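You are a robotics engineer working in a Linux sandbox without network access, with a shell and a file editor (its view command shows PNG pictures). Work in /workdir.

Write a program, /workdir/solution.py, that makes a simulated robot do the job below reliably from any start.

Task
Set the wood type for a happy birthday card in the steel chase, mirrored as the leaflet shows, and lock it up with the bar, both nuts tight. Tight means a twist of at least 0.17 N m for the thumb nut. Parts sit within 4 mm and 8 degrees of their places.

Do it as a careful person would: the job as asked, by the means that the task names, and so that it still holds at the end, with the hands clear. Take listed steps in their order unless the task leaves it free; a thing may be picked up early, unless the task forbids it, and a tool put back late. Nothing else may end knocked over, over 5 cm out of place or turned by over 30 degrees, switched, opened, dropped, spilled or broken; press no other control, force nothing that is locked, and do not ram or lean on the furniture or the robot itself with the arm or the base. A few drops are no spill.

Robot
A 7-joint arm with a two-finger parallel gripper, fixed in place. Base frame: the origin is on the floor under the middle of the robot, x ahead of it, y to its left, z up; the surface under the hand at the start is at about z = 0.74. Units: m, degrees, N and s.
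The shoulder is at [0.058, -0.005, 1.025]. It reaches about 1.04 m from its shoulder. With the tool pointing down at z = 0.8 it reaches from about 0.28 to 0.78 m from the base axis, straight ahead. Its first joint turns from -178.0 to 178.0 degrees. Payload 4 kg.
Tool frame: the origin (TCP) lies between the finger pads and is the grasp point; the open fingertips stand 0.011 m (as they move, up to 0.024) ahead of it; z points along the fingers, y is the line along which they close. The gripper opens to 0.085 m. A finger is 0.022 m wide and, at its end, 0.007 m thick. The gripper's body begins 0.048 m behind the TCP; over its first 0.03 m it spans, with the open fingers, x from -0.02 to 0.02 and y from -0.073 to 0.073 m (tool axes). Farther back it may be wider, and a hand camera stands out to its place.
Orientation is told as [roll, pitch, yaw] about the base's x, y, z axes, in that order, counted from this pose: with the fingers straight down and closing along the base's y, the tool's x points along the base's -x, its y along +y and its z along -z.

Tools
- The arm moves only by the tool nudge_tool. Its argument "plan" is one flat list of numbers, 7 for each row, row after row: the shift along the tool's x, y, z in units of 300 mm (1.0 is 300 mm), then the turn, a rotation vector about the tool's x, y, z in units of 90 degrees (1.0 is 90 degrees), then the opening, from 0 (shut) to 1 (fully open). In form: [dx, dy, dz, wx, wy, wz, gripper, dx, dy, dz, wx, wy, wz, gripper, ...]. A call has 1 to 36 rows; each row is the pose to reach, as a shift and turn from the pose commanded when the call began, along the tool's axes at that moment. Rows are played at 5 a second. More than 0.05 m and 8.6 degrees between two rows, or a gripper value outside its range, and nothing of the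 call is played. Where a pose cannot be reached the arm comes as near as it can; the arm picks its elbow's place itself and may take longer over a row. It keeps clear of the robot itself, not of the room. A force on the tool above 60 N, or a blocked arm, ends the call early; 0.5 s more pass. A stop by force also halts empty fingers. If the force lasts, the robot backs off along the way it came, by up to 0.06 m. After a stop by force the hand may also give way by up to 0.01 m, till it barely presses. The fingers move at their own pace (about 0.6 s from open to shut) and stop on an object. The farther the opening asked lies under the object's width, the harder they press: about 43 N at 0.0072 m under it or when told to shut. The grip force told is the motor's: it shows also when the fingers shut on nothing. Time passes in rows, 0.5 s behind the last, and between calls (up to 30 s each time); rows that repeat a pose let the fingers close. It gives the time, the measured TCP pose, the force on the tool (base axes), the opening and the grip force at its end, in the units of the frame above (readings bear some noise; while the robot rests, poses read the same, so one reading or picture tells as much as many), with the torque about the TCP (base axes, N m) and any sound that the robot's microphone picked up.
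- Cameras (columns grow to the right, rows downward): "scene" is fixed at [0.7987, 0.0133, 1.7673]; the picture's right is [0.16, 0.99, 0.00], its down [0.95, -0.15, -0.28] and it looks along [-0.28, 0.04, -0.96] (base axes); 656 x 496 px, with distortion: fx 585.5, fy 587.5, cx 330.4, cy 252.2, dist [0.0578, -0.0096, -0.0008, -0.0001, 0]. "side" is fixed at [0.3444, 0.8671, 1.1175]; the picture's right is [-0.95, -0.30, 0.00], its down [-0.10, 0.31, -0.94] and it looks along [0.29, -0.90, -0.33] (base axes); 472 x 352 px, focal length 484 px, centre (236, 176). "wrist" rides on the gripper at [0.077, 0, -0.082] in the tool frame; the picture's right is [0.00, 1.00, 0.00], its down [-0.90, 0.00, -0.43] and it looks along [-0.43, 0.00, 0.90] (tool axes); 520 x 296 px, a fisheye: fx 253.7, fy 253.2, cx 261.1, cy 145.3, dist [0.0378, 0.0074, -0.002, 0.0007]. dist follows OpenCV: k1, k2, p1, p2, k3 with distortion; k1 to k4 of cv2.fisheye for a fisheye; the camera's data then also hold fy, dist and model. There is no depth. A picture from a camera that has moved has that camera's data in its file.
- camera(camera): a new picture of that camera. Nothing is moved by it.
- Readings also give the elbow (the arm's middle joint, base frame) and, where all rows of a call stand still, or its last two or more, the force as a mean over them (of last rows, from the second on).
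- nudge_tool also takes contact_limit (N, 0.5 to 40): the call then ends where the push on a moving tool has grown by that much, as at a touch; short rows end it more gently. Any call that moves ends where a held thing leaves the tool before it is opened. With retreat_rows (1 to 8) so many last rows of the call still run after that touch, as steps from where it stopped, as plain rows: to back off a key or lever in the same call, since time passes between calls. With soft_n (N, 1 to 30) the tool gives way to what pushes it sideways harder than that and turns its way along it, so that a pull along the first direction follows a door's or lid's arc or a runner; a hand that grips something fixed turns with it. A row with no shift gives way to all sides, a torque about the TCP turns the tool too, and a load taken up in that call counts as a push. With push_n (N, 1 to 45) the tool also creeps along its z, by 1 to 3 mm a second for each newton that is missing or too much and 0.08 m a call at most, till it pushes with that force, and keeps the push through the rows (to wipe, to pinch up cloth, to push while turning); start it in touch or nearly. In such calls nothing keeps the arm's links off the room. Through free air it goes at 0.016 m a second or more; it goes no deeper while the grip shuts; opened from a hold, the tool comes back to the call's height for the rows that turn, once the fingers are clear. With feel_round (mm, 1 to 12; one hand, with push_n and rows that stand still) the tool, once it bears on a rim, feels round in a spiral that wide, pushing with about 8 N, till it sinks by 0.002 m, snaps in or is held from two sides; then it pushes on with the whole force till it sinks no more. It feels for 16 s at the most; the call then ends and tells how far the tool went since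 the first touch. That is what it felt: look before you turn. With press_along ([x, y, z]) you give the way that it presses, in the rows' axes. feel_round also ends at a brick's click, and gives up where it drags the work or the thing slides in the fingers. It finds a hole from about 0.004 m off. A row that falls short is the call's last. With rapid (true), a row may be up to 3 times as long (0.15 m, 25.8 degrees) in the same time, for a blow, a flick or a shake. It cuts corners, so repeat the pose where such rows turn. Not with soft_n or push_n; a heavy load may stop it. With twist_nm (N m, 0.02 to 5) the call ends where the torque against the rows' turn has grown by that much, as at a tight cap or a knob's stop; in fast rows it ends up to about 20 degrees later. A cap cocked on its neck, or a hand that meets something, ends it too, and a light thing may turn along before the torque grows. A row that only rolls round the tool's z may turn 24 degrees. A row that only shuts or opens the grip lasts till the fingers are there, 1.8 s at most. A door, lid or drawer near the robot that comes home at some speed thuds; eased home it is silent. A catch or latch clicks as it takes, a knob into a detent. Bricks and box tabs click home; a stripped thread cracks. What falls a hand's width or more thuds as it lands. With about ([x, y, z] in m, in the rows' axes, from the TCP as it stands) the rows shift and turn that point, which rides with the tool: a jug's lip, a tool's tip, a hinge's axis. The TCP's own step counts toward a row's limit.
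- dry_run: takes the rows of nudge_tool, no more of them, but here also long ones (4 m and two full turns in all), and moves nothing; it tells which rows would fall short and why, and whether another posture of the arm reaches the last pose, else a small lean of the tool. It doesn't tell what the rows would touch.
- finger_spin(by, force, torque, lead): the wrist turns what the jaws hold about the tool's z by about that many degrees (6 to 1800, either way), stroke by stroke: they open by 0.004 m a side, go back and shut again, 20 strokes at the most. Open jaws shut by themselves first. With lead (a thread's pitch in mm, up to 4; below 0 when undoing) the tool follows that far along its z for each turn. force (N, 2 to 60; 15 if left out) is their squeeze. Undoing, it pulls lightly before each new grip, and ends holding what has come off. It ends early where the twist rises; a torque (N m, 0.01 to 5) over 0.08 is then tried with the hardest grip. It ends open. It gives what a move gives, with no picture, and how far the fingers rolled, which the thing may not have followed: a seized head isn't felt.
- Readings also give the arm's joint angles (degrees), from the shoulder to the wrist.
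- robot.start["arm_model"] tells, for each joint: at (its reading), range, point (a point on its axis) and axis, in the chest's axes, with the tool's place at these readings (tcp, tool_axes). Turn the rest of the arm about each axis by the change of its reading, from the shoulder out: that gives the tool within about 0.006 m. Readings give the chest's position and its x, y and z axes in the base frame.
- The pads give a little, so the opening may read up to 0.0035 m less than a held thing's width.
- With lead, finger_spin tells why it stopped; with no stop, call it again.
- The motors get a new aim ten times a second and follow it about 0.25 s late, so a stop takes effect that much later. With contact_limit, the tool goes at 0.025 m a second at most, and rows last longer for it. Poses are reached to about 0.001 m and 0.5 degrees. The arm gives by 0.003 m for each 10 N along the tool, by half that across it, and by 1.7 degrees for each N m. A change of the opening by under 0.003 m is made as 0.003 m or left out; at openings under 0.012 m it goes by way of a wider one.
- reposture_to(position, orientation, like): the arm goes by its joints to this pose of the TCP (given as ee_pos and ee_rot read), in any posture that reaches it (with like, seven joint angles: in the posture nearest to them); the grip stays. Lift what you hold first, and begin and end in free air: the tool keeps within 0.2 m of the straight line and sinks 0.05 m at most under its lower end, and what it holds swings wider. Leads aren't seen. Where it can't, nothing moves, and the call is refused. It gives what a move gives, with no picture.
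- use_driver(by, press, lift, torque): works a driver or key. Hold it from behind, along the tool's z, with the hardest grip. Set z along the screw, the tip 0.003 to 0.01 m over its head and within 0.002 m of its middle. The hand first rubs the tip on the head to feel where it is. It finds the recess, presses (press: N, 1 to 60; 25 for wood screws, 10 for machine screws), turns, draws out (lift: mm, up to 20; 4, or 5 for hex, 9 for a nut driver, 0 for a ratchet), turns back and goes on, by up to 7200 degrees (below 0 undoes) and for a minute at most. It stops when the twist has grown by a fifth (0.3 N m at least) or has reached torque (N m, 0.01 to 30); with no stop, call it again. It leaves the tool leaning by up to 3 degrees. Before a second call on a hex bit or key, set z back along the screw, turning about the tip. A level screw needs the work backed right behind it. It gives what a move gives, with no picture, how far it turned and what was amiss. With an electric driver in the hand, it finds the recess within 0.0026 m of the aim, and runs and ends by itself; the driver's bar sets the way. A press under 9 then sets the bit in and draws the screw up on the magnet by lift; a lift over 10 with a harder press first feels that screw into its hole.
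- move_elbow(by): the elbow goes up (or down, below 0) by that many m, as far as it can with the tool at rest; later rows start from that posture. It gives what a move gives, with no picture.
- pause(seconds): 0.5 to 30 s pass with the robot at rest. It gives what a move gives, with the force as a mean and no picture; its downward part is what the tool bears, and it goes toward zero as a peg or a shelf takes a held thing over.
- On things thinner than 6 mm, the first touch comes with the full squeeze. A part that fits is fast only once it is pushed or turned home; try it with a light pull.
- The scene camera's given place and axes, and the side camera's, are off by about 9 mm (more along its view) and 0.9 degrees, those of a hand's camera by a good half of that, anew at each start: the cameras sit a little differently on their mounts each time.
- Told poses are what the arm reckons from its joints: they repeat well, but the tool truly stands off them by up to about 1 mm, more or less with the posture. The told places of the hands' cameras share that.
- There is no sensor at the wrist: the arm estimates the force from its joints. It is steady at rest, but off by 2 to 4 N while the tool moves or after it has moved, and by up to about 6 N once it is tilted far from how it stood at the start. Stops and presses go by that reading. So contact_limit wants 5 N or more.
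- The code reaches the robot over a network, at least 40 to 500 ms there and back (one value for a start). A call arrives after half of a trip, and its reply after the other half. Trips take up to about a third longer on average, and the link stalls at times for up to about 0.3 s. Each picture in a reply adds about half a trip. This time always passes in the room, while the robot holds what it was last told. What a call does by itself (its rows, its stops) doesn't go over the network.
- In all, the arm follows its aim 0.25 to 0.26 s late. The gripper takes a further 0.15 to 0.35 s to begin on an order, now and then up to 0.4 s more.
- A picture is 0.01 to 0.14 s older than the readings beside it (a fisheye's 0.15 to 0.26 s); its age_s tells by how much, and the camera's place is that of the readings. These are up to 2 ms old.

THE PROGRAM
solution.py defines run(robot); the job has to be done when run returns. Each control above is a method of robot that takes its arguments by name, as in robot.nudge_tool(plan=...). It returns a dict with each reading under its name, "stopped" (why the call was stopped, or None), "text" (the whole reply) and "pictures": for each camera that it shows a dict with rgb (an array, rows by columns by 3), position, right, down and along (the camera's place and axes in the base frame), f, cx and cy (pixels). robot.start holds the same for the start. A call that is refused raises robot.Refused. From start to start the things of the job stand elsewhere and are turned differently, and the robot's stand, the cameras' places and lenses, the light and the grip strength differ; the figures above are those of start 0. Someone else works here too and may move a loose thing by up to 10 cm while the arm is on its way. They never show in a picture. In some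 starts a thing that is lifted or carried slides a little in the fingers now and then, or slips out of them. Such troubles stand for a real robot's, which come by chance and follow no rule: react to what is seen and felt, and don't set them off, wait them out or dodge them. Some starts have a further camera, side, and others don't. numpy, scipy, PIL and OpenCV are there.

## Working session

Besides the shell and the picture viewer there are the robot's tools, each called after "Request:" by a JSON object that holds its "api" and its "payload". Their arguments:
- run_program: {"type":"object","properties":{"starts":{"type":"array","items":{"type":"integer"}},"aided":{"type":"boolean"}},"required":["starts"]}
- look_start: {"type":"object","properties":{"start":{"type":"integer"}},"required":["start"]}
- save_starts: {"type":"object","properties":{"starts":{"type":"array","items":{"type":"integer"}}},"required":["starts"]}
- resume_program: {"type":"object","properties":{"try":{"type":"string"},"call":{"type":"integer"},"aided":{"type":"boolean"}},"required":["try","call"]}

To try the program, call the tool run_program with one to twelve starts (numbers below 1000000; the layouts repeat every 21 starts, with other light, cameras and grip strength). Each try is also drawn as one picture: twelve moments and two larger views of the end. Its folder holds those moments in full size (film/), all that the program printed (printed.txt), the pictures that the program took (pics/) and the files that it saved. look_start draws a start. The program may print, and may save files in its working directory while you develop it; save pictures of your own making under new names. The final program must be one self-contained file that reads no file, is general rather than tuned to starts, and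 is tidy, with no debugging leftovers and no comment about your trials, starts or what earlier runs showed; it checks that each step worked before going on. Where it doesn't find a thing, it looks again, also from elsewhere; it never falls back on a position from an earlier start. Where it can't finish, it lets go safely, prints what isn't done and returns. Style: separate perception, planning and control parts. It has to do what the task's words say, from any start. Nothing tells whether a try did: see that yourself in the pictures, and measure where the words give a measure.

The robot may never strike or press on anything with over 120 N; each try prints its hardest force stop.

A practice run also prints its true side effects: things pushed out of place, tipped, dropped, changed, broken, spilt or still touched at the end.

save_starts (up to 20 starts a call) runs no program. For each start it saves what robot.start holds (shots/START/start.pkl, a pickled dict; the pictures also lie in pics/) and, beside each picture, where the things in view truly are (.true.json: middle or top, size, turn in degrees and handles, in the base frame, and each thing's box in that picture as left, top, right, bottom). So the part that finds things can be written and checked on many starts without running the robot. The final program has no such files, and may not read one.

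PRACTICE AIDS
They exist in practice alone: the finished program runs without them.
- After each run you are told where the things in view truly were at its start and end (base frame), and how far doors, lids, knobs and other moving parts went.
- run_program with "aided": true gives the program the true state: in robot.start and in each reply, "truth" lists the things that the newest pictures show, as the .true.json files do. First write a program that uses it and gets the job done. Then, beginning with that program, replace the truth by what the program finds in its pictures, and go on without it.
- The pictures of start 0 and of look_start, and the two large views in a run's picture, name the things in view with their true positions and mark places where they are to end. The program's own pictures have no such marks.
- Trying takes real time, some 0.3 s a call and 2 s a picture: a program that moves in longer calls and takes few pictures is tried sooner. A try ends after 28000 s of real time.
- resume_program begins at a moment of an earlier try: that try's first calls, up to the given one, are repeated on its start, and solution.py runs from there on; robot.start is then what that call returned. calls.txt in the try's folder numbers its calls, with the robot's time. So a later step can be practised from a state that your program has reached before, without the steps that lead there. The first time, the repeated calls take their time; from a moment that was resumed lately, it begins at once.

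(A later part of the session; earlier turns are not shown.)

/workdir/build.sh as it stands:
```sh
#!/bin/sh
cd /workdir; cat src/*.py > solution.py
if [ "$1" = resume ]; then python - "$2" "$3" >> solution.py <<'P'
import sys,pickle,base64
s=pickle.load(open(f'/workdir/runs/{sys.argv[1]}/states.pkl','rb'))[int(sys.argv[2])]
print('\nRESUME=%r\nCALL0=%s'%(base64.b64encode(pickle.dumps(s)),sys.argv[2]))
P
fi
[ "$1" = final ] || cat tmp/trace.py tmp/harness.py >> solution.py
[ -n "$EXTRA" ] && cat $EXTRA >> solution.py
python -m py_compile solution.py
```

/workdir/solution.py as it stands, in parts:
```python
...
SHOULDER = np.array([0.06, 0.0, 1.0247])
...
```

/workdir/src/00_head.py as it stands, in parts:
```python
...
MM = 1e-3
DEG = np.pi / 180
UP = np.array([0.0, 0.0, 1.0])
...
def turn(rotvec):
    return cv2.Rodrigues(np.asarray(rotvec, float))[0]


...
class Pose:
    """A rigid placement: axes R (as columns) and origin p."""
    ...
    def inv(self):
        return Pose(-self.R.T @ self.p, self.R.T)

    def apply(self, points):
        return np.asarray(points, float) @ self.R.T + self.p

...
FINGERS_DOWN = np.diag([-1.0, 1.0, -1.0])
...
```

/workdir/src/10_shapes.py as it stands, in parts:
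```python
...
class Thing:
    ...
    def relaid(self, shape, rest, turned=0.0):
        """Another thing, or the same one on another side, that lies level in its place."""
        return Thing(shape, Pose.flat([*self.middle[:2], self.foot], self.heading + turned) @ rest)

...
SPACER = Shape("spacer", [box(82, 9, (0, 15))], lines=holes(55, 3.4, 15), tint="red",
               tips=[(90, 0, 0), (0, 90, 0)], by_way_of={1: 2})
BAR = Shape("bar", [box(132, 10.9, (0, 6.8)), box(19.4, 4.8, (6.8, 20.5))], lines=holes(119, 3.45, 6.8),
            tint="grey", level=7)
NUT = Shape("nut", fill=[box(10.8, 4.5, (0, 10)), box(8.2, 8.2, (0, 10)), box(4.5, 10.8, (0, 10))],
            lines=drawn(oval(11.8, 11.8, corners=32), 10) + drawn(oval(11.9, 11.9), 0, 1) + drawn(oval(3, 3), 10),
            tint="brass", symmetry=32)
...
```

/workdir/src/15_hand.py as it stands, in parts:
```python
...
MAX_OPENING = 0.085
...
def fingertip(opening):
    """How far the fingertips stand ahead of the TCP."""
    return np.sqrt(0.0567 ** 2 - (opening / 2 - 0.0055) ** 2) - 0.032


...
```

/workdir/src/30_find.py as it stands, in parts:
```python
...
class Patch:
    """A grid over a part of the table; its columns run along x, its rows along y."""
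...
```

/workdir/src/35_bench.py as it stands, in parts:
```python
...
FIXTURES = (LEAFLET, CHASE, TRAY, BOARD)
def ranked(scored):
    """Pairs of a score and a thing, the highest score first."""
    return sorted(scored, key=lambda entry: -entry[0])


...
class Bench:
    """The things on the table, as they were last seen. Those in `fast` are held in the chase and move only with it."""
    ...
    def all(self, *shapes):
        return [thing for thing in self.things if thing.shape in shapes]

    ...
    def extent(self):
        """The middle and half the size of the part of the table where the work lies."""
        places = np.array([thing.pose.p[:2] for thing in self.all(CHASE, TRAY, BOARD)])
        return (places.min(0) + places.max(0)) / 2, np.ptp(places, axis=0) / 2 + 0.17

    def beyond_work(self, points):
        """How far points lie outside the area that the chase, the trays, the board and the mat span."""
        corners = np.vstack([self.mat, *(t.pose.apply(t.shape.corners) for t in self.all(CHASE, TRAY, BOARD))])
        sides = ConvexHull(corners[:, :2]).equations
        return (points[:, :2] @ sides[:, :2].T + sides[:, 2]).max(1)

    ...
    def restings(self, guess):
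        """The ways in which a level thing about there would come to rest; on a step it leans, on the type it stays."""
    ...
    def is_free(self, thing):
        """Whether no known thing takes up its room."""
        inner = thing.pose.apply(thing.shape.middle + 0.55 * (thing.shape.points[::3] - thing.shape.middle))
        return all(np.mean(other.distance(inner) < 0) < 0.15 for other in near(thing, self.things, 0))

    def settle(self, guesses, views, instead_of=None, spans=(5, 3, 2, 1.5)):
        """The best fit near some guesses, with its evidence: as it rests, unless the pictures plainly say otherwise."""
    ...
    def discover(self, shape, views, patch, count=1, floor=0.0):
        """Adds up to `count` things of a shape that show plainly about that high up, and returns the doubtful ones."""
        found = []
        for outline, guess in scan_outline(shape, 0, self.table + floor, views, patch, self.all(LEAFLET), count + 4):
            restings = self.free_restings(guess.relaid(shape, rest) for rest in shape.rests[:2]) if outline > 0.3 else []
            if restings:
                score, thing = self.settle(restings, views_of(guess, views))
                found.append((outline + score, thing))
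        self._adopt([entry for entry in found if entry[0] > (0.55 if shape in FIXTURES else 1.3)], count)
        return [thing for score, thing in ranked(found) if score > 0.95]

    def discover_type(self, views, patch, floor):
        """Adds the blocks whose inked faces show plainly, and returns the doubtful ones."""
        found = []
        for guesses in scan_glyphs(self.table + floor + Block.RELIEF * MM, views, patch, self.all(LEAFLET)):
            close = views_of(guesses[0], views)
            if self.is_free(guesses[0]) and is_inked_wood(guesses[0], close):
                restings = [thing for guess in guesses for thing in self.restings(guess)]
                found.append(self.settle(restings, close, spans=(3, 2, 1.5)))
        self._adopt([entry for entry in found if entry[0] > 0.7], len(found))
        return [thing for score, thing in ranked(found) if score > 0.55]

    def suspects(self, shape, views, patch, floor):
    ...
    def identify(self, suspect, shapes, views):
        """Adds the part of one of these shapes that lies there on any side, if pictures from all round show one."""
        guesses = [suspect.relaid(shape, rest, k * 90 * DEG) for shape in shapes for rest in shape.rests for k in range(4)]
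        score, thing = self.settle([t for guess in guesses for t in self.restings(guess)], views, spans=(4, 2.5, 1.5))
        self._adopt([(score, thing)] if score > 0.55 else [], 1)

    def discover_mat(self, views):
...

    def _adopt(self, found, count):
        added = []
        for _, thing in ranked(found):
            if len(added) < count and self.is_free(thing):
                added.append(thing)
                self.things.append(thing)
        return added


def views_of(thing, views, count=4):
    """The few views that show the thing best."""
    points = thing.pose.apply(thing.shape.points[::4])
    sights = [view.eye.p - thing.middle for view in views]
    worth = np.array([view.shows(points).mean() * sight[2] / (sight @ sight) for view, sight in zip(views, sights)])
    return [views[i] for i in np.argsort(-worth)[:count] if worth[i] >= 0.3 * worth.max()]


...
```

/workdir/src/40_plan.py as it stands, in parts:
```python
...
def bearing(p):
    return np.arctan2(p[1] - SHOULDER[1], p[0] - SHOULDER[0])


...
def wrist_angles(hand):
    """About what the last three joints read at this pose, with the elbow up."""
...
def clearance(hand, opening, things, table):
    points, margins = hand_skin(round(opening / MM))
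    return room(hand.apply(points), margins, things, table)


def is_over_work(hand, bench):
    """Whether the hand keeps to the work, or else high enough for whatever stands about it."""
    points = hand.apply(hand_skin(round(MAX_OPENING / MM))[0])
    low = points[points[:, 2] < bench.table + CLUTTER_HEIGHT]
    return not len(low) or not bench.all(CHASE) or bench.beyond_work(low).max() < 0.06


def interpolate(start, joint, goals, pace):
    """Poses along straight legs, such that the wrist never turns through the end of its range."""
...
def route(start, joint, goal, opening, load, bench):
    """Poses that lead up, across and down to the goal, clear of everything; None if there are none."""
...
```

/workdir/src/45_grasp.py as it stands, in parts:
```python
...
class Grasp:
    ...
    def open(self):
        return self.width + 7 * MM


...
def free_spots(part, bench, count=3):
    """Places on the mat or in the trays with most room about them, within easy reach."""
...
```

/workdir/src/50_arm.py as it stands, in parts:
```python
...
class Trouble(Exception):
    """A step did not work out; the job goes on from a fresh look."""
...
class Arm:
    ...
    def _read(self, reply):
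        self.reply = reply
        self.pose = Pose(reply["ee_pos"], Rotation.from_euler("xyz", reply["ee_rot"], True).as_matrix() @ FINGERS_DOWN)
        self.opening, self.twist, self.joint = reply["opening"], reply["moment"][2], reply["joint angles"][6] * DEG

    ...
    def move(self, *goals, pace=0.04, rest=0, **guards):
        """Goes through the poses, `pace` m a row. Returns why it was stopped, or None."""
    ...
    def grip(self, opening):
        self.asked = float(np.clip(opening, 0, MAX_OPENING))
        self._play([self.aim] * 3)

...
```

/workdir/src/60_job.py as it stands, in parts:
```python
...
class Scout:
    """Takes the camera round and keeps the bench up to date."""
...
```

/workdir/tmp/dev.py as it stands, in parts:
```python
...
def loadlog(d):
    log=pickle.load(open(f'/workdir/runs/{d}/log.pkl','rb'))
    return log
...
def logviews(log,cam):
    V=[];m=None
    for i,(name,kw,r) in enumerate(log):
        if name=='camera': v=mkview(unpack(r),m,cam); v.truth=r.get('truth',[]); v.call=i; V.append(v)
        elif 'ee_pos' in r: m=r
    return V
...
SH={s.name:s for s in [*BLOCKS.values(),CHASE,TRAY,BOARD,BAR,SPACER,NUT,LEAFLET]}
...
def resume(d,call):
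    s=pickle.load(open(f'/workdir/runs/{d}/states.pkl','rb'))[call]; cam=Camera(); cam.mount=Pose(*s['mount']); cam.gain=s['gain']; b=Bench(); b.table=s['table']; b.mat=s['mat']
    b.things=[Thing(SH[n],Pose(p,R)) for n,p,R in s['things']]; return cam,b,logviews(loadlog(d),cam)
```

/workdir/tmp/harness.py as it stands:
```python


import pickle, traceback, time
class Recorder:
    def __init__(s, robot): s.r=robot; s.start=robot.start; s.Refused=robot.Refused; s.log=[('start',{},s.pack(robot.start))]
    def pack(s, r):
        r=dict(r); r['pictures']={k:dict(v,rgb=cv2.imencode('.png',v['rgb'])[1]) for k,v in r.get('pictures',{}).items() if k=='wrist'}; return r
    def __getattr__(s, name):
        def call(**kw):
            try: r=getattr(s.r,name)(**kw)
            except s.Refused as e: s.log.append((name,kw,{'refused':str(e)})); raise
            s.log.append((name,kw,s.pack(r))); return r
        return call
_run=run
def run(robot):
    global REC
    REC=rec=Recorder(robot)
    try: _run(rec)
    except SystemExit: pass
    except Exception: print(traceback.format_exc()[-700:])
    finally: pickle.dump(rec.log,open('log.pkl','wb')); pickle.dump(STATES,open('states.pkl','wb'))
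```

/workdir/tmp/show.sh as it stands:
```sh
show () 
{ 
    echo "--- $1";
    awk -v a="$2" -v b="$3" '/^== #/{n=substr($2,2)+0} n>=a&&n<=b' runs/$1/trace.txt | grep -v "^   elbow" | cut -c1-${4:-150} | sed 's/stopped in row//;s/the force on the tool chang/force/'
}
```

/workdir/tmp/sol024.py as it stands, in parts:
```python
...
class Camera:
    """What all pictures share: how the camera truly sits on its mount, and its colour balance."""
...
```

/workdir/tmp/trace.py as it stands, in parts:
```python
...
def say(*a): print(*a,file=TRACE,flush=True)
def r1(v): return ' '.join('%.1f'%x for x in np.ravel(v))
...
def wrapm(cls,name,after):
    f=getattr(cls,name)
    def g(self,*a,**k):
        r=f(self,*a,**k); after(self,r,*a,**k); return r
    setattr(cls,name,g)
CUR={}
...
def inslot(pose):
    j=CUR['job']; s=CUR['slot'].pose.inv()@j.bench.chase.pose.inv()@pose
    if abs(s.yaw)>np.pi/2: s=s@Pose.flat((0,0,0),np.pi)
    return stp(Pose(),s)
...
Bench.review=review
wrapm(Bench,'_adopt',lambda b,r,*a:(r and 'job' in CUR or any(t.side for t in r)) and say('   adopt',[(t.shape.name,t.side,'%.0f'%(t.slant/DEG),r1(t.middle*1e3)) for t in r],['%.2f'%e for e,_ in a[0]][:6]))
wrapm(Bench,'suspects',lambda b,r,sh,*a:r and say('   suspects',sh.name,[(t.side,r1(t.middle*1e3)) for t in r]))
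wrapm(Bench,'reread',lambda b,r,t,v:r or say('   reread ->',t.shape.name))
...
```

```bash
cd /workdir && python - <<'E'
p='src/35_bench.py'; s=open(p).read()
s=s.replace('''        self._adopt([entry for entry in found if entry[0] > (0.55 if shape in FIXTURES else 1.3)], count)
        return [thing for score, thing in ranked(found) if score > 0.95]
''','''        return self._adopt(found, count, sure=0.55 if shape in FIXTURES else 1.3, likely=0.95)
''')
s=s.replace('''        self._adopt([entry for entry in found if entry[0] > 0.7], len(found))
        return [thing for score, thing in ranked(found) if score > 0.55]
''','''        return self._adopt(found, len(found), sure=0.7, likely=0.55)
''')
s=s.replace('''        score, thing = self.settle([t for guess in guesses for t in self.restings(guess)], views, spans=(4, 2.5, 1.5))
        self._adopt([(score, thing)] if score > 0.55 else [], 1)
''','''        restings = [thing for guess in guesses for thing in self.restings(guess)]
        self._adopt([self.settle(restings, views, spans=(4, 2.5, 1.5))], 1, sure=0.55)
''')
old=s[s.index("    def _adopt("):s.index("def views_of(")]
new='''    def _adopt(self, found, count, sure, likely=np.inf):
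        """Adds the best of the scored things, as far as they are sure; returns those that are only likely."""
        most = len(self.things) + count
        for score, thing in ranked(found):
            if score > sure and len(self.things) < most and self.is_free(thing):
                self.things.append(thing)
        return [thing for score, thing in ranked(found) if likely < score <= sure]


'''
s=s.replace(old,new)
open(p,'w').write(s)
p='tmp/trace.py'; s=open(p).read()
old=s[s.index("wrapm(Bench,'_adopt'"):s.index("wrapm(Bench,'suspects'")]
new='''_ad=Bench._adopt
def adopt(b,found,*a,**k):
    n=len(b.things); d=_ad(b,found,*a,**k); r=b.things[n:]
    if r and 'job' in CUR or any(t.side for t in r) or any(b.is_free(t) for t in d): say('   adopt',[(t.shape.name,t.side,'%.0f'%(t.slant/DEG),r1(t.middle*1e3)) for t in r][:3],['%.2f'%e for e,_ in ranked(found)][:6],'doubt',[t.shape.name for t in d if b.is_free(t)])
    return d
Bench._adopt=adopt
'''
s=s.replace(old,new)
open(p,'w').write(s)
E
cat > tmp/t_sp.py <<'E'
exec(open('/workdir/tmp/dev.py').read())
import os
for d in sorted(os.listdir('runs')):
    if d[:3] not in('024','027','028'): continue
    S=pickle.load(open(f'runs/{d}/states.pkl','rb')); c0=min(S)
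    s=S[c0]; cam=Camera(); cam.mount=Pose(*s['mount']); cam.gain=s['gain']; b=Bench(); b.table=s['table']; b.mat=s['mat']
    b.things=[Thing(SH[n],Pose(p,R)) for n,p,R in s['things']]
    V=logviews(loadlog(d)[:c0+1],cam)[7:]
    sp=b.all(SPACER)[0]; b.things=b.all(*FIXTURES)
    vs=views_of(sp,V)
    out=['%.2f'%b.settle(b.restings(sp.relaid(SPACER,r)),vs)[0] for r in SPACER.rests[:2]]
    F=[]
    b._adopt=lambda f,*a,**k:F.append(' '.join('%.2f'%e for e,_ in ranked(f)[:4]))
    c,h=b.extent()
    for sh in (BAR,SPACER): b.discover(sh,V,Patch(c,h+sh.radius,3*MM),floor=0.01)
    b.discover(NUT,V,Patch(c,h,1.3*MM),2,0.003)
    print(d,out,F,flush=True)
E
timeout 570 python tmp/t_sp.py
```

```text
024_start21 ['0.82', '0.56'] ['1.69 1.25 1.01 0.71', '1.74 1.06 0.77 0.72', '1.63 1.60']
024_start23 ['0.84', '0.54'] ['1.69 1.35 1.06 0.81', '1.83 0.95 0.88 0.84', '1.63 1.58 0.59 0.54']
024_start26 ['0.91', '0.57'] ['1.64 1.25 0.94 0.72', '1.91 1.06 0.88 0.88', '1.62 1.49 0.60 0.50']
024_start54 ['0.88', '0.59'] ['1.66 0.85 0.70 0.69', '1.80 0.84 0.81 0.79', '1.67 1.67 0.45']
024_start71 ['0.82', '0.50'] ['1.80 0.88 0.85 0.67', '1.67 1.08 1.07 0.90', '1.69 1.65 0.45']
024_start72 ['0.85', '0.55'] ['1.67 0.95 0.80 0.72', '1.83 1.11 0.85 0.82', '1.66 1.59 0.74 0.54']
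024_start74 ['0.88', '0.41'] ['1.82 1.03 0.77 0.75', '1.87 1.03 0.98 0.86', '1.71 1.71 0.69 0.63']
024_start81 ['0.86', '0.49'] ['1.65 1.21 0.77 0.73', '1.83 0.97 0.87 0.80', '1.68 1.65 0.90 0.57']
027_start24 ['0.90', '0.53'] ['1.73 0.87 0.84 0.80', '1.89 0.86 0.80 0.77', '1.77 1.56']
027_start25 ['0.81', '0.50'] ['1.85 1.20 0.92 0.88', '1.80 1.02 0.93 0.91', '1.63 1.57 0.44']
027_start27 ['0.92', '0.57'] ['1.90 1.15 1.01 0.88', '1.83 0.94 0.93 0.87', '1.67 1.62 0.56 0.49']
027_start28 ['0.92', '0.52'] ['1.83 1.32 1.23 1.23', '1.92 1.01 0.94 0.94', '1.70 1.53 0.55']
027_start31 ['0.81', '0.52'] ['1.83 0.94 0.89 0.85', '1.71 0.95 0.89 0.82', '1.59 1.48']
027_start34 ['0.91', '0.61'] ['1.77 1.06 0.95 0.70', '1.91 0.96 0.93 0.82', '1.57 1.54']
027_start35 ['0.81', '0.54'] ['1.68 1.25 0.86 0.81', '1.80 0.97 0.94 0.78', '1.67 1.57 0.52 0.48']
027_start36 ['0.83', '0.38'] ['1.70 0.87 0.74', '1.77 0.79 0.78 0.73', '1.64 1.58 0.52']
028_start37 ['0.90', '0.59'] ['1.84 1.09 0.95 0.81', '1.88 1.00 0.98 0.96', '1.71 1.57 0.66']
028_start38 ['0.87', '0.62'] ['1.70 0.82 0.82 0.80', '1.83 0.73 0.69 0.69', '1.73 1.56 0.46']
028_start40 ['0.85', '0.55'] ['1.64 0.74 0.62', '1.83 0.82 0.80 0.68', '1.68 1.50 0.44']
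028_start73 ['0.81', '0.49'] ['1.75 1.01 0.95 0.88', '1.74 1.02 0.91 0.84', '1.64 1.58 1.06 0.60']
```

```bash
cd /workdir && sed -i 's/sure=0.55 if shape in FIXTURES else 1.3,/sure=0.55 if shape in FIXTURES else 1.4,/' src/35_bench.py && cat > tmp/x_drop2.py <<'E'

_travel=Scout.travel
DROPPED=Counter()
def travel(self,goal,rest=2):
    arm=self.arm
    if arm.load and arm.opening>0.006:
        global RNG
        if 'RNG' not in globals(): RNG=np.random.default_rng(int(abs(arm.robot.start['ee_pos'][1]*1e4+arm.robot.start['pictures']['wrist']['f']*100)))
        slot=CUR['slot']
        if DROPPED[slot]<(1 if slot.row else 2) and RNG.random()<(0.25 if slot.row else 0.6):
            legs=route(arm.aim,arm.joint,goal,max(arm.opening,arm.asked),arm.load,self.bench)
            path=interpolate(arm.aim,arm.joint,legs or [goal],0.04)
            if len(path)>3:
                DROPPED[slot]+=1
                k=int(RNG.uniform(0,len(path)-2)); path=path[:k+4]
                if len(path)>20: arm.move(*path[:-15]); k-=len(path)-15; path=path[-15:]
                rows=[]
                for i,pose in enumerate(path):
                    st=arm.aim.inv()@pose
                    rows+=[*(st.p/0.3),*(Rotation.from_matrix(st.R).as_rotvec()/(90*DEG)),0 if i<k else (arm.opening+0.01)/MAX_OPENING]
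                arm._read(arm.robot.nudge_tool(plan=[float(x) for x in rows])); arm.aim=arm.pose
                arm.grip(arm.opening+0.012); arm.grip(0)
                say('   DROP',inslot(arm.pose@arm.load.pose))
                raise Trouble('test drop')
    return _travel(self,goal,rest)
Scout.travel=travel
E
EXTRA=tmp/x_drop2.py ./build.sh
```

```text
(no output)
```

Request:
{"api": "run_program", "payload": {"starts": [43,44,45,46,48,49], "aided": true}}

```text
start 43: the program ran to its end; ended at 1059 s after 444 calls; force stops 0; side effects: none; picture: runs/029_start43/film.png
truly, at the start (base frame, m): type chase middle [0.526, 0.078, 0.751], turned -93.0 degrees; daisy block middle [0.6, 0.427, 0.757], turned -87.0 degrees; letter h block middle [0.54, 0.323, 0.757], turned -89.0 degrees; letter a block middle [0.6, 0.375, 0.757], turned -92.0 degrees; letter p block middle [0.54, 0.427, 0.757], turned -93.0 degrees; letter p block middle [0.6, -0.227, 0.757], turned -93.0 degrees; letter y block middle [0.6, 0.323, 0.757], turned -90.0 degrees; daisy block middle [0.6, -0.123, 0.757], turned -90.0 degrees; letter b block middle [0.654, -0.233, 0.757], turned -59.0 degrees; letter i block middle [0.647, 0.323, 0.757], turned -164.0 degrees; letter r block middle [0.54, -0.123, 0.757], turned -89.0 degrees; letter t block middle [0.66, 0.375, 0.757], turned -93.0 degrees; letter h block middle [0.6, -0.175, 0.757], turned -88.0 degrees; letter d block middle [0.54, 0.375, 0.757], turned -91.0 degrees; letter a block middle [0.535, -0.236, 0.757], turned 27.0 degrees; letter y block middle [0.66, -0.123, 0.757], turned -91.0 degrees
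truly, at the end (base frame, m): type chase middle [0.526, 0.078, 0.751], turned -93.0 degrees; daisy block middle [0.563, 0.145, 0.758], turned 87.0 degrees; letter h block middle [0.542, 0.324, 0.757], turned -91.0 degrees; letter a block middle [0.422, 0.343, 0.752], turned -47.0 degrees; letter p block middle [0.559, 0.077, 0.758], turned -93.0 degrees; letter p block middle [0.56, 0.098, 0.758], turned -93.0 degrees; letter y block middle [0.561, 0.12, 0.758], turned -93.0 degrees; daisy block middle [0.555, 0.009, 0.758], turned 88.0 degrees; letter b block middle [0.654, -0.233, 0.757], turned -59.0 degrees; letter i block middle [0.647, 0.323, 0.757], turned -164.0 degrees; letter r block middle [0.54, -0.123, 0.757], turned -89.0 degrees; letter t block middle [0.66, 0.375, 0.757], turned -93.0 degrees; letter h block middle [0.557, 0.034, 0.758], turned -93.0 degrees; letter d block middle [0.54, 0.375, 0.757], turned -91.0 degrees; letter a block middle [0.558, 0.055, 0.758], turned -93.0 degrees; letter y block middle [0.51, 0.15, 0.758], turned -93.0 degrees
#63 the spacer trouble: test drop
#79 the spacer trouble: test drop
#165 A in the top row trouble: test drop
#209 H in the top row trouble: test drop
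#272 staged A
#272 A in the bottom row trouble: the hand has no room
#279 A in the bottom row trouble: the hand has no room
#286 A in the bottom row trouble: the hand has no room
#353 A in the bottom row trouble: the hand has no room
#360 A in the bottom row trouble: the hand has no room
#367 A in the bottom row trouble: the hand has no room
#434 A in the bottom row trouble: the hand has no room
#441 A in the bottom row trouble: the hand has no room
Stopped (the hand has no room). Not done: A in the bottom row, D in the bottom row, H in the bottom row, T in the bottom row, R in the bottom row, I in the bottom row, B in the bottom row, the bar, the left nut, the right nut.

start 44: the program ran to its end; ended at 643 s after 288 calls; force stops 0; side effects: none; picture: runs/029_start44/film.png
truly, at the start (base frame, m): type chase middle [0.529, -0.02, 0.751], turned -94.0 degrees; daisy block middle [0.6, 0.327, 0.757], turned -87.0 degrees; letter h block middle [0.54, 0.223, 0.757], turned -89.0 degrees; letter a block middle [0.6, 0.275, 0.757], turned -92.0 degrees; letter p block middle [0.54, 0.327, 0.757], turned -93.0 degrees; letter p block middle [0.599, -0.305, 0.757], turned -18.0 degrees; letter y block middle [0.6, 0.223, 0.757], turned -90.0 degrees; daisy block middle [0.6, -0.223, 0.757], turned -90.0 degrees; letter b block middle [0.534, -0.335, 0.757], turned 6.0 degrees; letter i block middle [0.66, 0.223, 0.757], turned -91.0 degrees; letter r block middle [0.543, -0.207, 0.757], turned -91.0 degrees; letter t block middle [0.675, 0.26, 0.757], turned -106.0 degrees; letter h block middle [0.65, -0.338, 0.757], turned -38.0 degrees; letter d block middle [0.54, 0.275, 0.757], turned -91.0 degrees; letter a block middle [0.523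, -0.276, 0.757], turned 90.0 degrees; letter y block middle [0.712, -0.173, 0.752], turned 76.0 degrees
truly, at the end (base frame, m): type chase middle [0.529, -0.02, 0.751], turned -94.0 degrees; daisy block middle [0.6, 0.327, 0.757], turned -87.0 degrees; letter h block middle [0.54, 0.223, 0.757], turned -89.0 degrees; letter a block middle [0.6, 0.275, 0.757], turned -92.0 degrees; letter p block middle [0.54, 0.327, 0.757], turned -93.0 degrees; letter p block middle [0.599, -0.305, 0.757], turned -18.0 degrees; letter y block middle [0.6, 0.223, 0.757], turned -90.0 degrees; daisy block middle [0.6, -0.223, 0.757], turned -90.0 degrees; letter b block middle [0.534, -0.335, 0.757], turned 6.0 degrees; letter i block middle [0.66, 0.223, 0.757], turned -91.0 degrees; letter r block middle [0.543, -0.207, 0.757], turned -91.0 degrees; letter t block middle [0.675, 0.26, 0.757], turned -106.0 degrees; letter h block middle [0.65, -0.338, 0.757], turned -38.0 degrees; letter d block middle [0.54, 0.275, 0.757], turned -91.0 degrees; letter a block middle [0.523, -0.276, 0.757], turned 90.0 degrees; letter y block middle [0.712, -0.173, 0.752], turned 76.0 degrees
#74 the spacer trouble: test drop
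#90 the spacer trouble: test drop
#112 the spacer trouble: stopped in row 15: the held thing left the tool; the command
#178 the spacer trouble: the hand has no room
#185 the spacer trouble: the hand has no room
#192 the spacer trouble: the hand has no room
#278 the spacer trouble: the hand has no room
#285 the spacer trouble: the hand has no room
Stopped (the hand has no room). Not done: the spacer, * in the top row, Y in the top row, P in the top row, P in the top row, A in the top row, H in the top row, * in the top row, Y in the bottom row, A in the bottom row, D in the bottom row, H in the bottom row, T in the bottom row, R in the bottom row, I in the bottom row, B in the bottom row, the bar, the left nut, the right nut.

start 45: the program ran to its end; ended at 983 s after 411 calls; force stops 0; side effects: none; picture: runs/029_start45/film.png
truly, at the start (base frame, m): type chase middle [0.592, -0.04, 0.751], turned -92.0 degrees; daisy block middle [0.65, 0.277, 0.757], turned -87.0 degrees; letter h block middle [0.59, 0.173, 0.757], turned -89.0 degrees; letter a block middle [0.65, 0.225, 0.757], turned -92.0 degrees; letter p block middle [0.59, 0.277, 0.757], turned -93.0 degrees; letter p block middle [0.647, -0.391, 0.757], turned 17.0 degrees; letter y block middle [0.641, 0.181, 0.757], turned -138.0 degrees; daisy block middle [0.65, -0.273, 0.757], turned -90.0 degrees; letter b block middle [0.59, -0.377, 0.757], turned -92.0 degrees; letter i block middle [0.71, 0.173, 0.757], turned -91.0 degrees; letter r block middle [0.57, -0.258, 0.757], turned 168.0 degrees; letter t block middle [0.71, 0.225, 0.757], turned -93.0 degrees; letter h block middle [0.65, -0.325, 0.757], turned -88.0 degrees; letter d block middle [0.59, 0.225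, 0.757], turned -91.0 degrees; letter a block middle [0.578, -0.333, 0.757], turned 170.0 degrees; letter y block middle [0.71, -0.273, 0.757], turned -91.0 degrees
truly, at the end (base frame, m): type chase middle [0.592, -0.04, 0.751], turned -92.0 degrees; daisy block middle [0.628, 0.027, 0.758], turned -91.0 degrees; letter h block middle [0.465, -0.285, 0.752], turned -35.0 degrees; letter a block middle [0.65, 0.225, 0.757], turned -92.0 degrees; letter p block middle [0.586, 0.111, 0.754], turned -148.0 degrees; letter p block middle [0.627, -0.02, 0.758], turned -91.0 degrees; letter y block middle [0.627, 0.002, 0.758], turned -91.0 degrees; daisy block middle [0.65, -0.273, 0.757], turned -90.0 degrees; letter b block middle [0.59, -0.377, 0.757], turned -92.0 degrees; letter i block middle [0.71, 0.173, 0.757], turned -91.0 degrees; letter r block middle [0.57, -0.258, 0.757], turned 168.0 degrees; letter t block middle [0.71, 0.225, 0.757], turned -93.0 degrees; letter h block middle [0.65, -0.325, 0.757], turned -88.0 degrees; letter d block middle [0.59, 0.225, 0.757], turned -91.0 degrees; letter a block middle [0.578, -0.333, 0.757], turned 170.0 degrees; letter y block middle [0.71, -0.273, 0.757], turned -91.0 degrees
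#63 the spacer trouble: test drop
#105 Y in the top row trouble: test drop
#153 P in the top row trouble: test drop
#238 staged H
#238 P in the top row trouble: the hand has no room
#245 P in the top row trouble: the hand has no room
#321 P in the top row trouble: the hand has no room
#328 P in the top row trouble: the hand has no room
#335 P in the top row trouble: the hand has no room
#401 P in the top row trouble: the hand has no room
#408 P in the top row trouble: the hand has no room
Stopped (the hand has no room). Not done: P in the top row, A in the top row, H in the top row, * in the top row, Y in the bottom row, A in the bottom row, D in the bottom row, H in the bottom row, T in the bottom row, R in the bottom row, I in the bottom row, B in the bottom row, the bar, the left nut, the right nut.

start 46: the program ran to its end; ended at 1552 s after 692 calls; force stops 0; side effects: none; picture: runs/029_start46/film.png
truly, at the start (base frame, m): type chase middle [0.475, -0.11, 0.751], turned -49.0 degrees; daisy block middle [0.6, 0.227, 0.757], turned -87.0 degrees; letter h block middle [0.54, 0.123, 0.757], turned -89.0 degrees; letter a block middle [0.6, 0.175, 0.757], turned -92.0 degrees; letter p block middle [0.54, 0.227, 0.757], turned -93.0 degrees; letter p block middle [0.6, -0.427, 0.757], turned -93.0 degrees; letter y block middle [0.6, 0.123, 0.757], turned -90.0 degrees; daisy block middle [0.531, -0.386, 0.757], turned -87.0 degrees; letter b block middle [0.54, -0.427, 0.757], turned -92.0 degrees; letter i block middle [0.685, 0.107, 0.757], turned 173.0 degrees; letter r block middle [0.55, -0.31, 0.757], turned -105.0 degrees; letter t block middle [0.66, 0.175, 0.757], turned -93.0 degrees; letter h block middle [0.59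, -0.37, 0.757], turned 11.0 degrees; letter d block middle [0.54, 0.175, 0.757], turned -91.0 degrees; letter a block middle [0.653, -0.438, 0.757], turned -169.0 degrees; letter y block middle [0.621, -0.312, 0.757], turned -2.0 degrees
truly, at the end (base frame, m): 
#62 the spacer trouble: test drop
#90 * in the top row trouble: test drop
#107 * in the top row trouble: stopped in row 3: the held thing left the tool; the commande
#137 staged *
#145 * in the top row trouble: it left the fingers
#262 A in the top row trouble: test drop
#293 H in the top row trouble: test drop
#369 H in the top row trouble: it is no longer held as it was
#451 H in the top row trouble: it is no longer held as it was
#538 H in the top row trouble: it is no longer held as it was
#558 H in the top row trouble: it is no longer held as it was
#578 H in the top row trouble: it is no longer held as it was
#665 H in the top row trouble: it is no longer held as it was
#684 H in the top row trouble: it is no longer held as it was
Stopped (it is no longer held as it was). Not done: H in the top row, * in the top row, Y in the bottom row, A in the bottom row, D in the bottom row, H in the bottom row, T in the bottom row, R in the bottom row, I in the bottom row, B in the bottom row, the bar, the left nut, the right nut.

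start 48: the program ran to its end; ended at 2052 s after 772 calls; force stops 0; side effects: none; picture: runs/029_start48/film.png
truly, at the start (base frame, m): type chase middle [0.528, 0.002, 0.751], turned -90.0 degrees; daisy block middle [0.6, 0.327, 0.757], turned -87.0 degrees; letter h block middle [0.554, 0.209, 0.757], turned -24.0 degrees; letter a block middle [0.6, 0.275, 0.757], turned -92.0 degrees; letter p block middle [0.54, 0.327, 0.757], turned -93.0 degrees; letter p block middle [0.665, -0.339, 0.757], turned -30.0 degrees; letter y block middle [0.6, 0.223, 0.757], turned -90.0 degrees; daisy block middle [0.602, -0.225, 0.757], turned -93.0 degrees; letter b block middle [0.554, -0.335, 0.757], turned -146.0 degrees; letter i block middle [0.668, 0.209, 0.757], turned 23.0 degrees; letter r block middle [0.543, -0.222, 0.757], turned -92.0 degrees; letter t block middle [0.66, 0.275, 0.757], turned -93.0 degrees; letter h block middle [0.6, -0.277, 0.757], turned -91.0 degrees; letter d block middle [0.54, 0.275, 0.757], turned -91.0 degrees; letter a block middle [0.54, -0.274, 0.757], turned -90.0 degrees; letter y block middle [0.662, -0.228, 0.757], turned -94.0 degrees
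truly, at the end (base frame, m): type chase middle [0.528, 0.002, 0.751], turned -90.0 degrees; daisy block middle [0.562, -0.065, 0.758], turned 90.0 degrees; letter h block middle [0.562, -0.04, 0.758], turned -90.0 degrees; letter a block middle [0.562, -0.018, 0.758], turned -90.0 degrees; letter p block middle [0.561, 0.003, 0.758], turned -90.0 degrees; letter p block middle [0.562, 0.025, 0.758], turned -90.0 degrees; letter y block middle [0.578, 0.16, 0.752], turned 87.0 degrees; daisy block middle [0.561, 0.071, 0.758], turned -90.0 degrees; letter b block middle [0.554, -0.335, 0.757], turned -146.0 degrees; letter i block middle [0.668, 0.209, 0.757], turned 23.0 degrees; letter r block middle [0.543, -0.222, 0.757], turned -92.0 degrees; letter t block middle [0.66, 0.275, 0.757], turned -93.0 degrees; letter h block middle [0.6, -0.277, 0.757], turned -91.0 degrees; letter d block middle [0.54, 0.275, 0.757], turned -91.0 degrees; letter a block middle [0.54, -0.274, 0.757], turned -90.0 degrees; letter y block middle [0.562, 0.046, 0.758], turned -90.0 degrees
#63 the spacer trouble: test drop
#79 the spacer trouble: test drop
#109 * in the top row trouble: test drop
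#140 Y in the top row trouble: test drop
#482 * in the top row trouble: test drop
#512 staged *
#512 * in the top row trouble: the hand has no room
#519 * in the top row trouble: the hand has no room
#600 Y in the bottom row trouble: the hand has no room
#607 Y in the bottom row trouble: the hand has no room
#614 Y in the bottom row trouble: the hand has no room
#681 Y in the bottom row trouble: the hand has no room
#688 Y in the bottom row trouble: the hand has no room
#695 Y in the bottom row trouble: the hand has no room
#762 Y in the bottom row trouble: the hand has no room
#769 Y in the bottom row trouble: the hand has no room
Stopped (the hand has no room). Not done: Y in the bottom row, A in the bottom row, D in the bottom row, H in the bottom row, T in the bottom row, R in the bottom row, I in the bottom row, B in the bottom row, the bar, the left nut, the right nut.

start 49: the program ran to its end; ended at 1428 s after 1019 calls; force stops 0; side effects: none; picture: runs/029_start49/film.png
truly, at the start (base frame, m): type chase middle [0.587, 0.092, 0.751], turned -87.0 degrees; daisy block middle [0.65, 0.427, 0.757], turned -87.0 degrees; letter h block middle [0.59, 0.323, 0.757], turned -89.0 degrees; letter a block middle [0.65, 0.375, 0.757], turned -92.0 degrees; letter p block middle [0.59, 0.427, 0.757], turned -93.0 degrees; letter p block middle [0.642, -0.238, 0.757], turned -103.0 degrees; letter y block middle [0.65, 0.323, 0.757], turned -90.0 degrees; daisy block middle [0.661, -0.136, 0.757], turned -100.0 degrees; letter b block middle [0.583, -0.227, 0.757], turned -102.0 degrees; letter i block middle [0.7, 0.316, 0.757], turned -31.0 degrees; letter r block middle [0.601, -0.125, 0.757], turned -99.0 degrees; letter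 t block middle [0.71, 0.375, 0.757], turned -93.0 degrees; letter h block middle [0.651, -0.187, 0.757], turned -98.0 degrees; letter d block middle [0.59, 0.375, 0.757], turned -91.0 degrees; letter a block middle [0.592, -0.176, 0.757], turned -97.0 degrees; letter y block middle [0.72, -0.146, 0.757], turned -101.0 degrees
truly, at the end (base frame, m): type chase middle [0.588, 0.092, 0.751], turned -88.0 degrees; daisy block middle [0.619, 0.162, 0.758], turned -88.0 degrees; letter h block middle [0.623, 0.051, 0.758], turned -88.0 degrees; letter a block middle [0.622, 0.073, 0.758], turned -88.0 degrees; letter p block middle [0.621, 0.094, 0.758], turned -88.0 degrees; letter p block middle [0.621, 0.116, 0.758], turned -88.0 degrees; letter y block middle [0.566, 0.163, 0.758], turned -88.0 degrees; daisy block middle [0.624, 0.027, 0.758], turned 92.0 degrees; letter b block middle [0.572, 0.021, 0.758], turned -88.0 degrees; letter i block middle [0.571, 0.039, 0.758], turned 92.0 degrees; letter r block middle [0.57, 0.056, 0.758], turned -88.0 degrees; letter t block middle [0.569, 0.077, 0.758], turned -88.0 degrees; letter h block middle [0.569, 0.099, 0.758], turned -88.0 degrees; letter d block middle [0.568, 0.12, 0.758], turned -88.0 degrees; letter a block middle [0.567, 0.142, 0.758], turned -88.0 degrees; letter y block middle [0.619, 0.137, 0.758], turned -88.0 degrees
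#90 Y in the top row trouble: test drop
#206 A in the bottom row trouble: test drop
#236 D in the bottom row trouble: test drop
#320 I in the bottom row trouble: test drop
#370 the bar trouble: test drop
#392 the bar trouble: test drop
#432 the left nut trouble: test drop
#763 the right nut trouble: test drop
#785 the right nut trouble: test drop
The type is set and locked up, and both nuts are tight.
```

```bash
cd /workdir && . tmp/show.sh; show runs/029_start43 240 280 170; echo; show runs/029_start44 60 185 170
```

```text
--- runs/029_start43

--- runs/029_start44awk: fatal: cannot open file `runs/runs/029_start43/trace.txt' for reading: No such file or directory
awk: fatal: cannot open file `runs/runs/029_start44/trace.txt' for reading: No such file or directory
```

```bash
cd /workdir && . tmp/show.sh; show runs/029_start45 145 245 170; echo; show runs/029_start46 290 380 170
```

```text
--- runs/029_start45

--- runs/029_start46awk: fatal: cannot open file `runs/runs/029_start45/trace.txt' for reading: No such file or directory
awk: fatal: cannot open file `runs/runs/029_start46/trace.txt' for reading: No such file or directory
```

```bash
cd /workdir && . tmp/show.sh; show 029_start43 240 280 170; echo; show 029_start44 60 185 170
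```

```text
--- 029_start43
== #246 t465 Y in the bottom row
   confirm Y True 0.86 moved -0.3 0.3 -0.0 -0.0 0.0 0.4 
   #251 picked at 659.8 -122.3 756.8 side 0 slant 0 w 21.5 open 21.5 grasp 0.0 0.0 37.3 tilt 0 j -20.8 56.2 -19.9 65.5 18.7 61.3 -0.4
   in hand: ('-0.1 -0.3 -0.1 0.2 0.6 -0.2', '0.61')
   chase True 0.81 -0.4 0.4 -0.0 0.0 -0.0 0.2
   #255 move  at 7.7 -1.7 12.7 0.0 0.1 0.1 F 0.8 -0.8 -1.6
   #256 move  at 2.1 0.4 4.3 0.0 0.1 0.1 F 0.4 0.2 -0.7
   #257 move  at 0.2 -0.5 4.0 0.0 0.1 0.1 F 0.7 -0.3 -2.1
   chase True 0.81 0.2 -0.3 0.0 -0.0 -0.0 -0.1
   confirm Y True 0.84 moved -0.1 -0.3 0.0 0.0 -0.0 0.5 slot 0.3 -0.1 0.0 0.0 0.0 0.5
== #260 t488 A in the bottom row
   confirm A True 0.69 moved 0.1 0.0 -0.0 0.0 -0.0 0.2 
   #266 picked at 579.8 220.9 752.0 side 5 slant 22 w 34.0 open 33.9 grasp -23.0 0.0 -7.7 tilt 50 j -2.2 49.0 -15.1 90.3 -25.3 39.9 102.2
   in hand: ('-0.3 0.2 0.5 0.1 -0.3 0.5', '0.74')
   #269 move STOP  18: the force on the tool chan at -203.2 -91.2 6.4 36.5 -84.4 36.5 F -1.0 1.8 -1.8
   confirm A True 0.66 moved -1.7 2.2 0.0 0.0 0.0 -0.4 
== #272 t515 A in the bottom row
  !! TROUBLE #272 the hand has no room
  recover #272 
   adopt [] ['0.58', '0.48', '0.47', '0.45', '0.43', '0.40'] doubt ['L']
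   missing []
== #279 t553 A in the bottom row
  !! TROUBLE #279 the hand has no room
  recover #279 
   missing []

--- 029_start44
== #66 t115 the spacer
   confirm spacer True 0.75 moved 0.1 -0.1 -0.0 0.0 -0.0 -0.1 
   #71 picked at 673.8 52.8 762.2 side 0 slant 0 w 18.0 open 18.0 grasp 0.0 0.0 29.6 tilt 0 j 15.3 55.7 23.2 65.5 -21.7 62.9 -80.3
   DROP -40.8 66.7 42.2 0.5 -0.0 -87.6
  !! TROUBLE #74 test drop
  recover #74 
   adopt [('spacer', 1, '8', '631.8 36.1 763.8')] ['1.59', '0.78', '0.77', '0.73', '0.63'] doubt []
   missing []
== #82 t137 the spacer
   confirm bar True 0.59 moved 0.3 -0.6 0.0 -0.0 0.0 0.0 
   #87 picked at 719.6 19.3 765.0 side 0 slant 0 w 9.6 open 10.0 grasp 1.5 0.0 34.6 tilt 7 j 4.5 62.0 17.3 48.8 -23.0 73.3 -71.1
   DROP -162.6 -220.8 41.4 0.7 0.2 -58.6
  !! TROUBLE #90 test drop
  recover #90 
   adopt [] ['1.39', '0.90', '0.87', '0.68'] doubt ['bar']
   adopt [('bar', 0, '0', '386.8 138.8 751.0')] ['0.60'] doubt []
   examined bar 387.0 138.8 751.0 4 -> [('bar', 0)]
   missing []
== #106 t207 the spacer
   confirm nut True 0.69 moved 0.4 -0.1 0.0 0.0 -0.0 0.0 
   #111 picked at 649.2 126.3 751.8 side 0 slant 0 w 24.0 open 24.8 grasp 0.0 0.0 29.1 tilt 0 j 3.3 55.1 -18.2 68.9 17.5 58.5 66.7
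   #112 move STOP  15: the held thing left the to at 256.1 -83.9 41.0 0.1 0.2 57.9 F 1.6 -0.2 2.4
  !! TROUBLE #112  15: the held thing left the tool; the commanded pose is now the measured one
  recover #112 afresh
   adopt [('chase', 0, '0', '528.3 -19.4 751.8')] ['1.94', '0.69', '0.62', '0.60', '0.50'] doubt []
   adopt [('tray', 0, '0', '599.5 -274.3 746.4'), ('tray', 0, '0', '599.4 275.5 746.3')] ['1.74', '1.60', '0.70', '0.68', '0.63'] doubt []
   adopt [('board', 0, '0', '691.3 16.3 747.8')] ['1.25', '0.73'] doubt []
   confirm tray True 0.82 moved 0.1 -0.3 -0.1 -0.1 0.0 -0.0 
   confirm board True 0.64 moved 2.9 -0.2 -0.1 0.0 0.0 1.4 
   confirm tray True 0.84 moved 0.4 -0.5 -0.1 -0.0 -0.0 0.0 
   adopt [] ['1.20', '0.89', '0.84', '0.75', '0.58'] doubt ['bar']
   adopt [('spacer', 1, '8', '631.5 35.7 763.4')] ['1.43', '0.79', '0.71', '0.64', '0.64'] doubt []
   adopt [('nut', 0, '0', '439.2 -272.7 745.8'), ('nut', 0, '0', '645.5 -152.6 745.8')] ['1.88', '1.41', '0.62'] doubt []
   adopt [('D', 0, '0', '539.6 274.9 757.4'), ('I', 0, '0', '659.6 222.8 757.3'), ('H', 0, '0', '539.6 222.8 757.4')] ['0.85', '0.84', '0.83', '0.83', '0.83', '0.83'] dou
   adopt [('bar', 0, '0', '386.9 138.9 751.0')] ['0.60'] doubt []
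   examined bar 386.6 138.9 751.1 4 -> [('bar', 0)]
known chase leaflet tray tray board spacer nut nut D I H Y A E P B R H T P A Y * * L bar | missing [] table 740.8
   missing []
== #178 t360 the spacer
  !! TROUBLE #178 the hand has no room
  recover #178 
   missing []
== #185 t389 the spacer
  !! TROUBLE #185 the hand has no room
  recover #185 
   missing []
```

```bash
cd /workdir && . tmp/show.sh; show 029_start45 145 245 170; echo; show 029_start46 290 380 170
```

```text
--- 029_start45
== #145 t260 P in the top row
   confirm P True 0.78 moved -0.7 -0.1 -0.0 -0.0 0.0 -0.3 
   #150 picked at 589.4 277.5 757.1 side 0 slant 0 w 34.0 open 33.9 grasp 2.0 0.0 36.3 tilt 0 j 15.4 55.3 -25.2 69.7 23.8 60.0 44.6
   DROP -0.0 -0.2 42.7 -0.0 0.2 -0.2
  !! TROUBLE #153 test drop
  recover #153 
   chase True 0.86 -0.0 0.4 -0.1 -0.0 -0.0 -0.0
   suspects P [(1, '628.0 48.1 766.6'), (1, '583.1 27.6 757.1')]
   examined P 628.0 48.1 766.6 5 -> []
   examined P 583.1 27.6 757.1 5 -> []
   suspects P [(3, '634.9 48.2 786.6'), (3, '620.1 30.5 786.6'), (3, '579.3 50.0 786.6')]
   examined P 634.9 48.2 786.6 5 -> []
   examined P 620.1 30.5 786.6 5 -> []
   examined P 579.3 50.0 786.6 5 -> []
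   missing ['P']
== #211 t391 P in the top row
   suspects P [(5, '585.6 112.3 752.8'), (5, '646.0 85.1 758.0'), (3, '621.4 91.3 762.5')]
   adopt [('P', 1, '11', '586.6 111.3 754.0')] ['0.76'] doubt []
   examined P 585.6 112.3 752.8 5 -> [('P', 1)]
== #227 t422 P in the top row
   confirm H True 0.66 moved -0.1 -0.1 -0.0 -0.0 0.0 0.6 
   #232 picked at 590.0 173.2 757.1 side 0 slant 0 w 21.5 open 21.6 grasp 0.0 0.0 37.3 tilt 0 j 13.8 48.1 -7.5 80.6 7.2 51.5 -21.4
   in hand: ('-0.3 -0.1 0.4 0.2 0.3 -0.6', '0.72')
   confirm H True 0.80 moved 0.1 0.4 0.0 -0.0 0.0 0.2 
== #238 t472 P in the top row
  !! TROUBLE #238 the hand has no room
  recover #238 
   missing []
== #245 t508 P in the top row
  !! TROUBLE #245 the hand has no room
  recover #245 afresh
   adopt [('chase', 0, '0', '592.9 -39.0 751.6')] ['1.85', '0.75', '0.70', '0.68', '0.63'] doubt []
   adopt [('tray', 0, '0', '650.8 -323.8 746.1'), ('tray', 0, '0', '650.2 225.7 746.1')] ['1.91', '1.83', '0.90', '0.78', '0.74', '0.71'] doubt []
   adopt [('board', 0, '0', '743.2 -49.0 747.6')] ['1.54', '0.61'] doubt []
   confirm tray True 0.82 moved -0.3 -0.6 -0.1 -0.0 0.0 -0.0 
   confirm board True 0.63 moved -0.2 -0.4 -0.1 -0.0 -0.0 0.1 
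   confirm tray True 0.88 moved 0.2 -0.1 -0.1 -0.1 0.0 0.0 
   adopt [('bar', 0, '4', '784.8 65.1 759.8')] ['1.67', '0.86', '0.75', '0.60'] doubt []
   adopt [('nut', 0, '0', '698.4 -200.4 745.6'), ('nut', 0, '28', '693.1 76.6 750.6')] ['1.69', '1.47'] doubt []
   adopt [('E', 0, '0', '710.2 277.8 757.1'), ('T', 0, '0', '710.3 225.7 757.0'), ('A', 0, '0', '650.2 225.5 757.1')] ['0.90', '0.89', '0.87', '0.87', '0.87', '0.86'] dou
   suspects H [(5, '465.3 -284.8 749.6'), (1, '585.2 113.8 754.3'), (1, '738.4 -264.1 753.6')]
   adopt [('H', 0, '0', '465.4 -284.7 752.2')] ['0.76'] doubt []
   examined H 465.3 -284.8 749.6 5 -> [('H', 0)]
   adopt [('P', 1, '11', '586.7 111.3 754.0')] ['0.72'] doubt []
   examined H 585.2 113.8 754.3 5 -> [('P', 1)]
known chase leaflet spacer * Y P tray tray board bar nut nut E T A I D A L Y * H B R H P | missing [] table 740.6
   missing []

--- 029_start46
== #361 t754 H in the top row
   confirm H True 0.79 moved -0.0 -0.5 -0.0 0.0 -0.0 0.3 
   #367 picked at 590.6 -370.2 756.6 side 0 slant 0 w 34.0 open 33.9 grasp -2.0 0.0 36.3 tilt 0 j -27.2 59.2 19.6 57.0 -18.3 66.3 -123.9
   in hand: None
  !! TROUBLE #369 it is no longer held as it was
  recover #369 
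   chase True 0.90 -0.1 0.2 0.1 0.0 0.0 0.1
   adopt [] ['0.57', '0.53', '0.52', '0.51', '0.51', '0.50'] doubt ['L']
   suspects H [(1, '593.4 -160.4 756.7'), (1, '646.2 -54.2 762.8'), (1, '646.3 -120.4 764.6')]
   examined H 593.4 -160.4 756.7 5 -> []
   examined H 646.2 -54.2 762.8 5 -> []
   examined H 646.3 -120.4 764.6 5 -> []
   adopt [] ['0.57', '0.55', '0.53', '0.52', '0.52', '0.51'] doubt ['L', 'L']
   suspects H [(5, '590.3 -159.2 780.6'), (1, '643.3 -121.0 779.7'), (1, '643.4 -10.0 773.1')]
   examined H 590.3 -159.2 780.6 5 -> []
   examined H 643.3 -121.0 779.7 5 -> []
   examined H 643.4 -10.0 773.1 5 -> []
   missing ['H']
```

```bash
cd /workdir && cat > tmp/t_up.py <<'E'
exec(open('/workdir/tmp/dev.py').read())
def why(hand,b):
    span=np.linalg.norm(hand.apply(WRIST)-SHOULDER); a=wrist_angles(hand)
    r=''
    if not .33<span<.72: r+='S'
    for i in range(3):
        if abs(a[i])>=WRIST_RANGE[i]-hand.tilt/3: r+='567'[i]
    if not is_over_work(hand,b): r+='W'
    if clearance(hand,0.041,b.things,b.table)<-0.5*MM: r+='C'
    return r or 'ok'
for d,c in [('029_start43',272),('029_start45',238)]:
    cam,b,V=resume(d,c)
    S=[t for t in b.things if isinstance(t.shape,Block) and t.side][0]; b.things.remove(S)
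    for spot in free_spots(S,b):
        print(spot, 'beyond',b.beyond_work(spot[None]))
        for pitch in (40,50):
          for sg in (1,-1):
            out=[]
            for k in range(8):
                yaw=bearing(spot)+k*45*DEG
                R=turn(yaw*UP)@turn([0,sg*pitch*DEG,0])@FINGERS_DOWN
                hand=Pose(spot+0.0215*UP,R)@Pose([0,0,-fingertip(.034)+0.0075])
                out.append(why(hand,b))
            print('  ',pitch*sg,out)
E
python tmp/t_up.py
```

```text
[0.42 0.35 0.74] beyond [-0.03]
   40 ['67', '7W', 'W', '57W', 'S', '57', 'ok', '7']
   -40 ['S7', '5', 'ok', 'C', '6', 'W', 'W', '5W']
   50 ['S67', '67W', '7W', '57W', 'S', '57', '7', '67']
   -50 ['S7C', '5C', 'C', '6C', 'S6C', '6WC', 'WC', '5WC']
[0.4  0.26 0.74] beyond [-0.08]
   40 ['7', '7', '7', 'S57', 'S', 'S57', '7', '7']
   -40 ['S7', 'S5', 'C', 'ok', 'C', 'ok', 'W', 'S5W']
   50 ['67', '67W', '7W', 'S57W', 'SW', 'S57', '7', '67']
   -50 ['S7WC', 'S5C', 'C', '6C', '6C', '6WC', 'WC', 'S5WC']
[ 0.42 -0.17  0.74] beyond [-0.04]
   40 ['7', '7', '7', 'S57', 'S', 'S57W', '7W', '7W']
   -40 ['S7', 'S5W', 'W', 'W', 'ok', 'C', 'C', 'S5']
   50 ['67', '7', '7', 'S57', 'S6W', 'S57W', '7W', '7W']
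   -50 ['S67WC', 'S5WC', 'WC', 'WC', '6C', 'C', 'C', 'S5C']
[0.48 0.23 0.74] beyond [-0.03]
   40 ['67', '7W', '7W', '57W', 'SW', '57', '7', '7']
   -40 ['S7W', '5', 'ok', 'C', '6', 'W', 'W', '5W']
   50 ['S67', '67W', '7W', '57W', 'SW', '57', '7', '67']
   -50 ['S7WC', '5C', 'C', '6C', 'S6C', '6WC', 'WC', '5WC']
[ 0.45 -0.18  0.74] beyond [-0.09]
   40 ['7', '7', '7', 'S57', 'S', 'S57', '7', '7']
   -40 ['S7', 'S5W', 'W', 'ok', 'C', 'C', 'ok', 'S5']
   50 ['67', '67', '7', 'S57', 'S', 'S57W', '7W', '67']
   -50 ['S7C', 'S5WC', 'WC', '6C', '6C', '6C', 'C', 'S5C']
[0.46 0.14 0.74] beyond [-0.08]
   40 ['7', '7', '7', 'S57', 'S', 'S57', '7', '7']
   -40 ['S7', 'S5', 'ok', 'C', 'ok', 'ok', 'W', 'S5W']
   50 ['67', '67', '7W', 'S57W', 'SW', 'S57', '7', '67']
   -50 ['S7WC', 'S5C', 'C', '6C', '6C', '6C', 'WC', 'S5WC']
```

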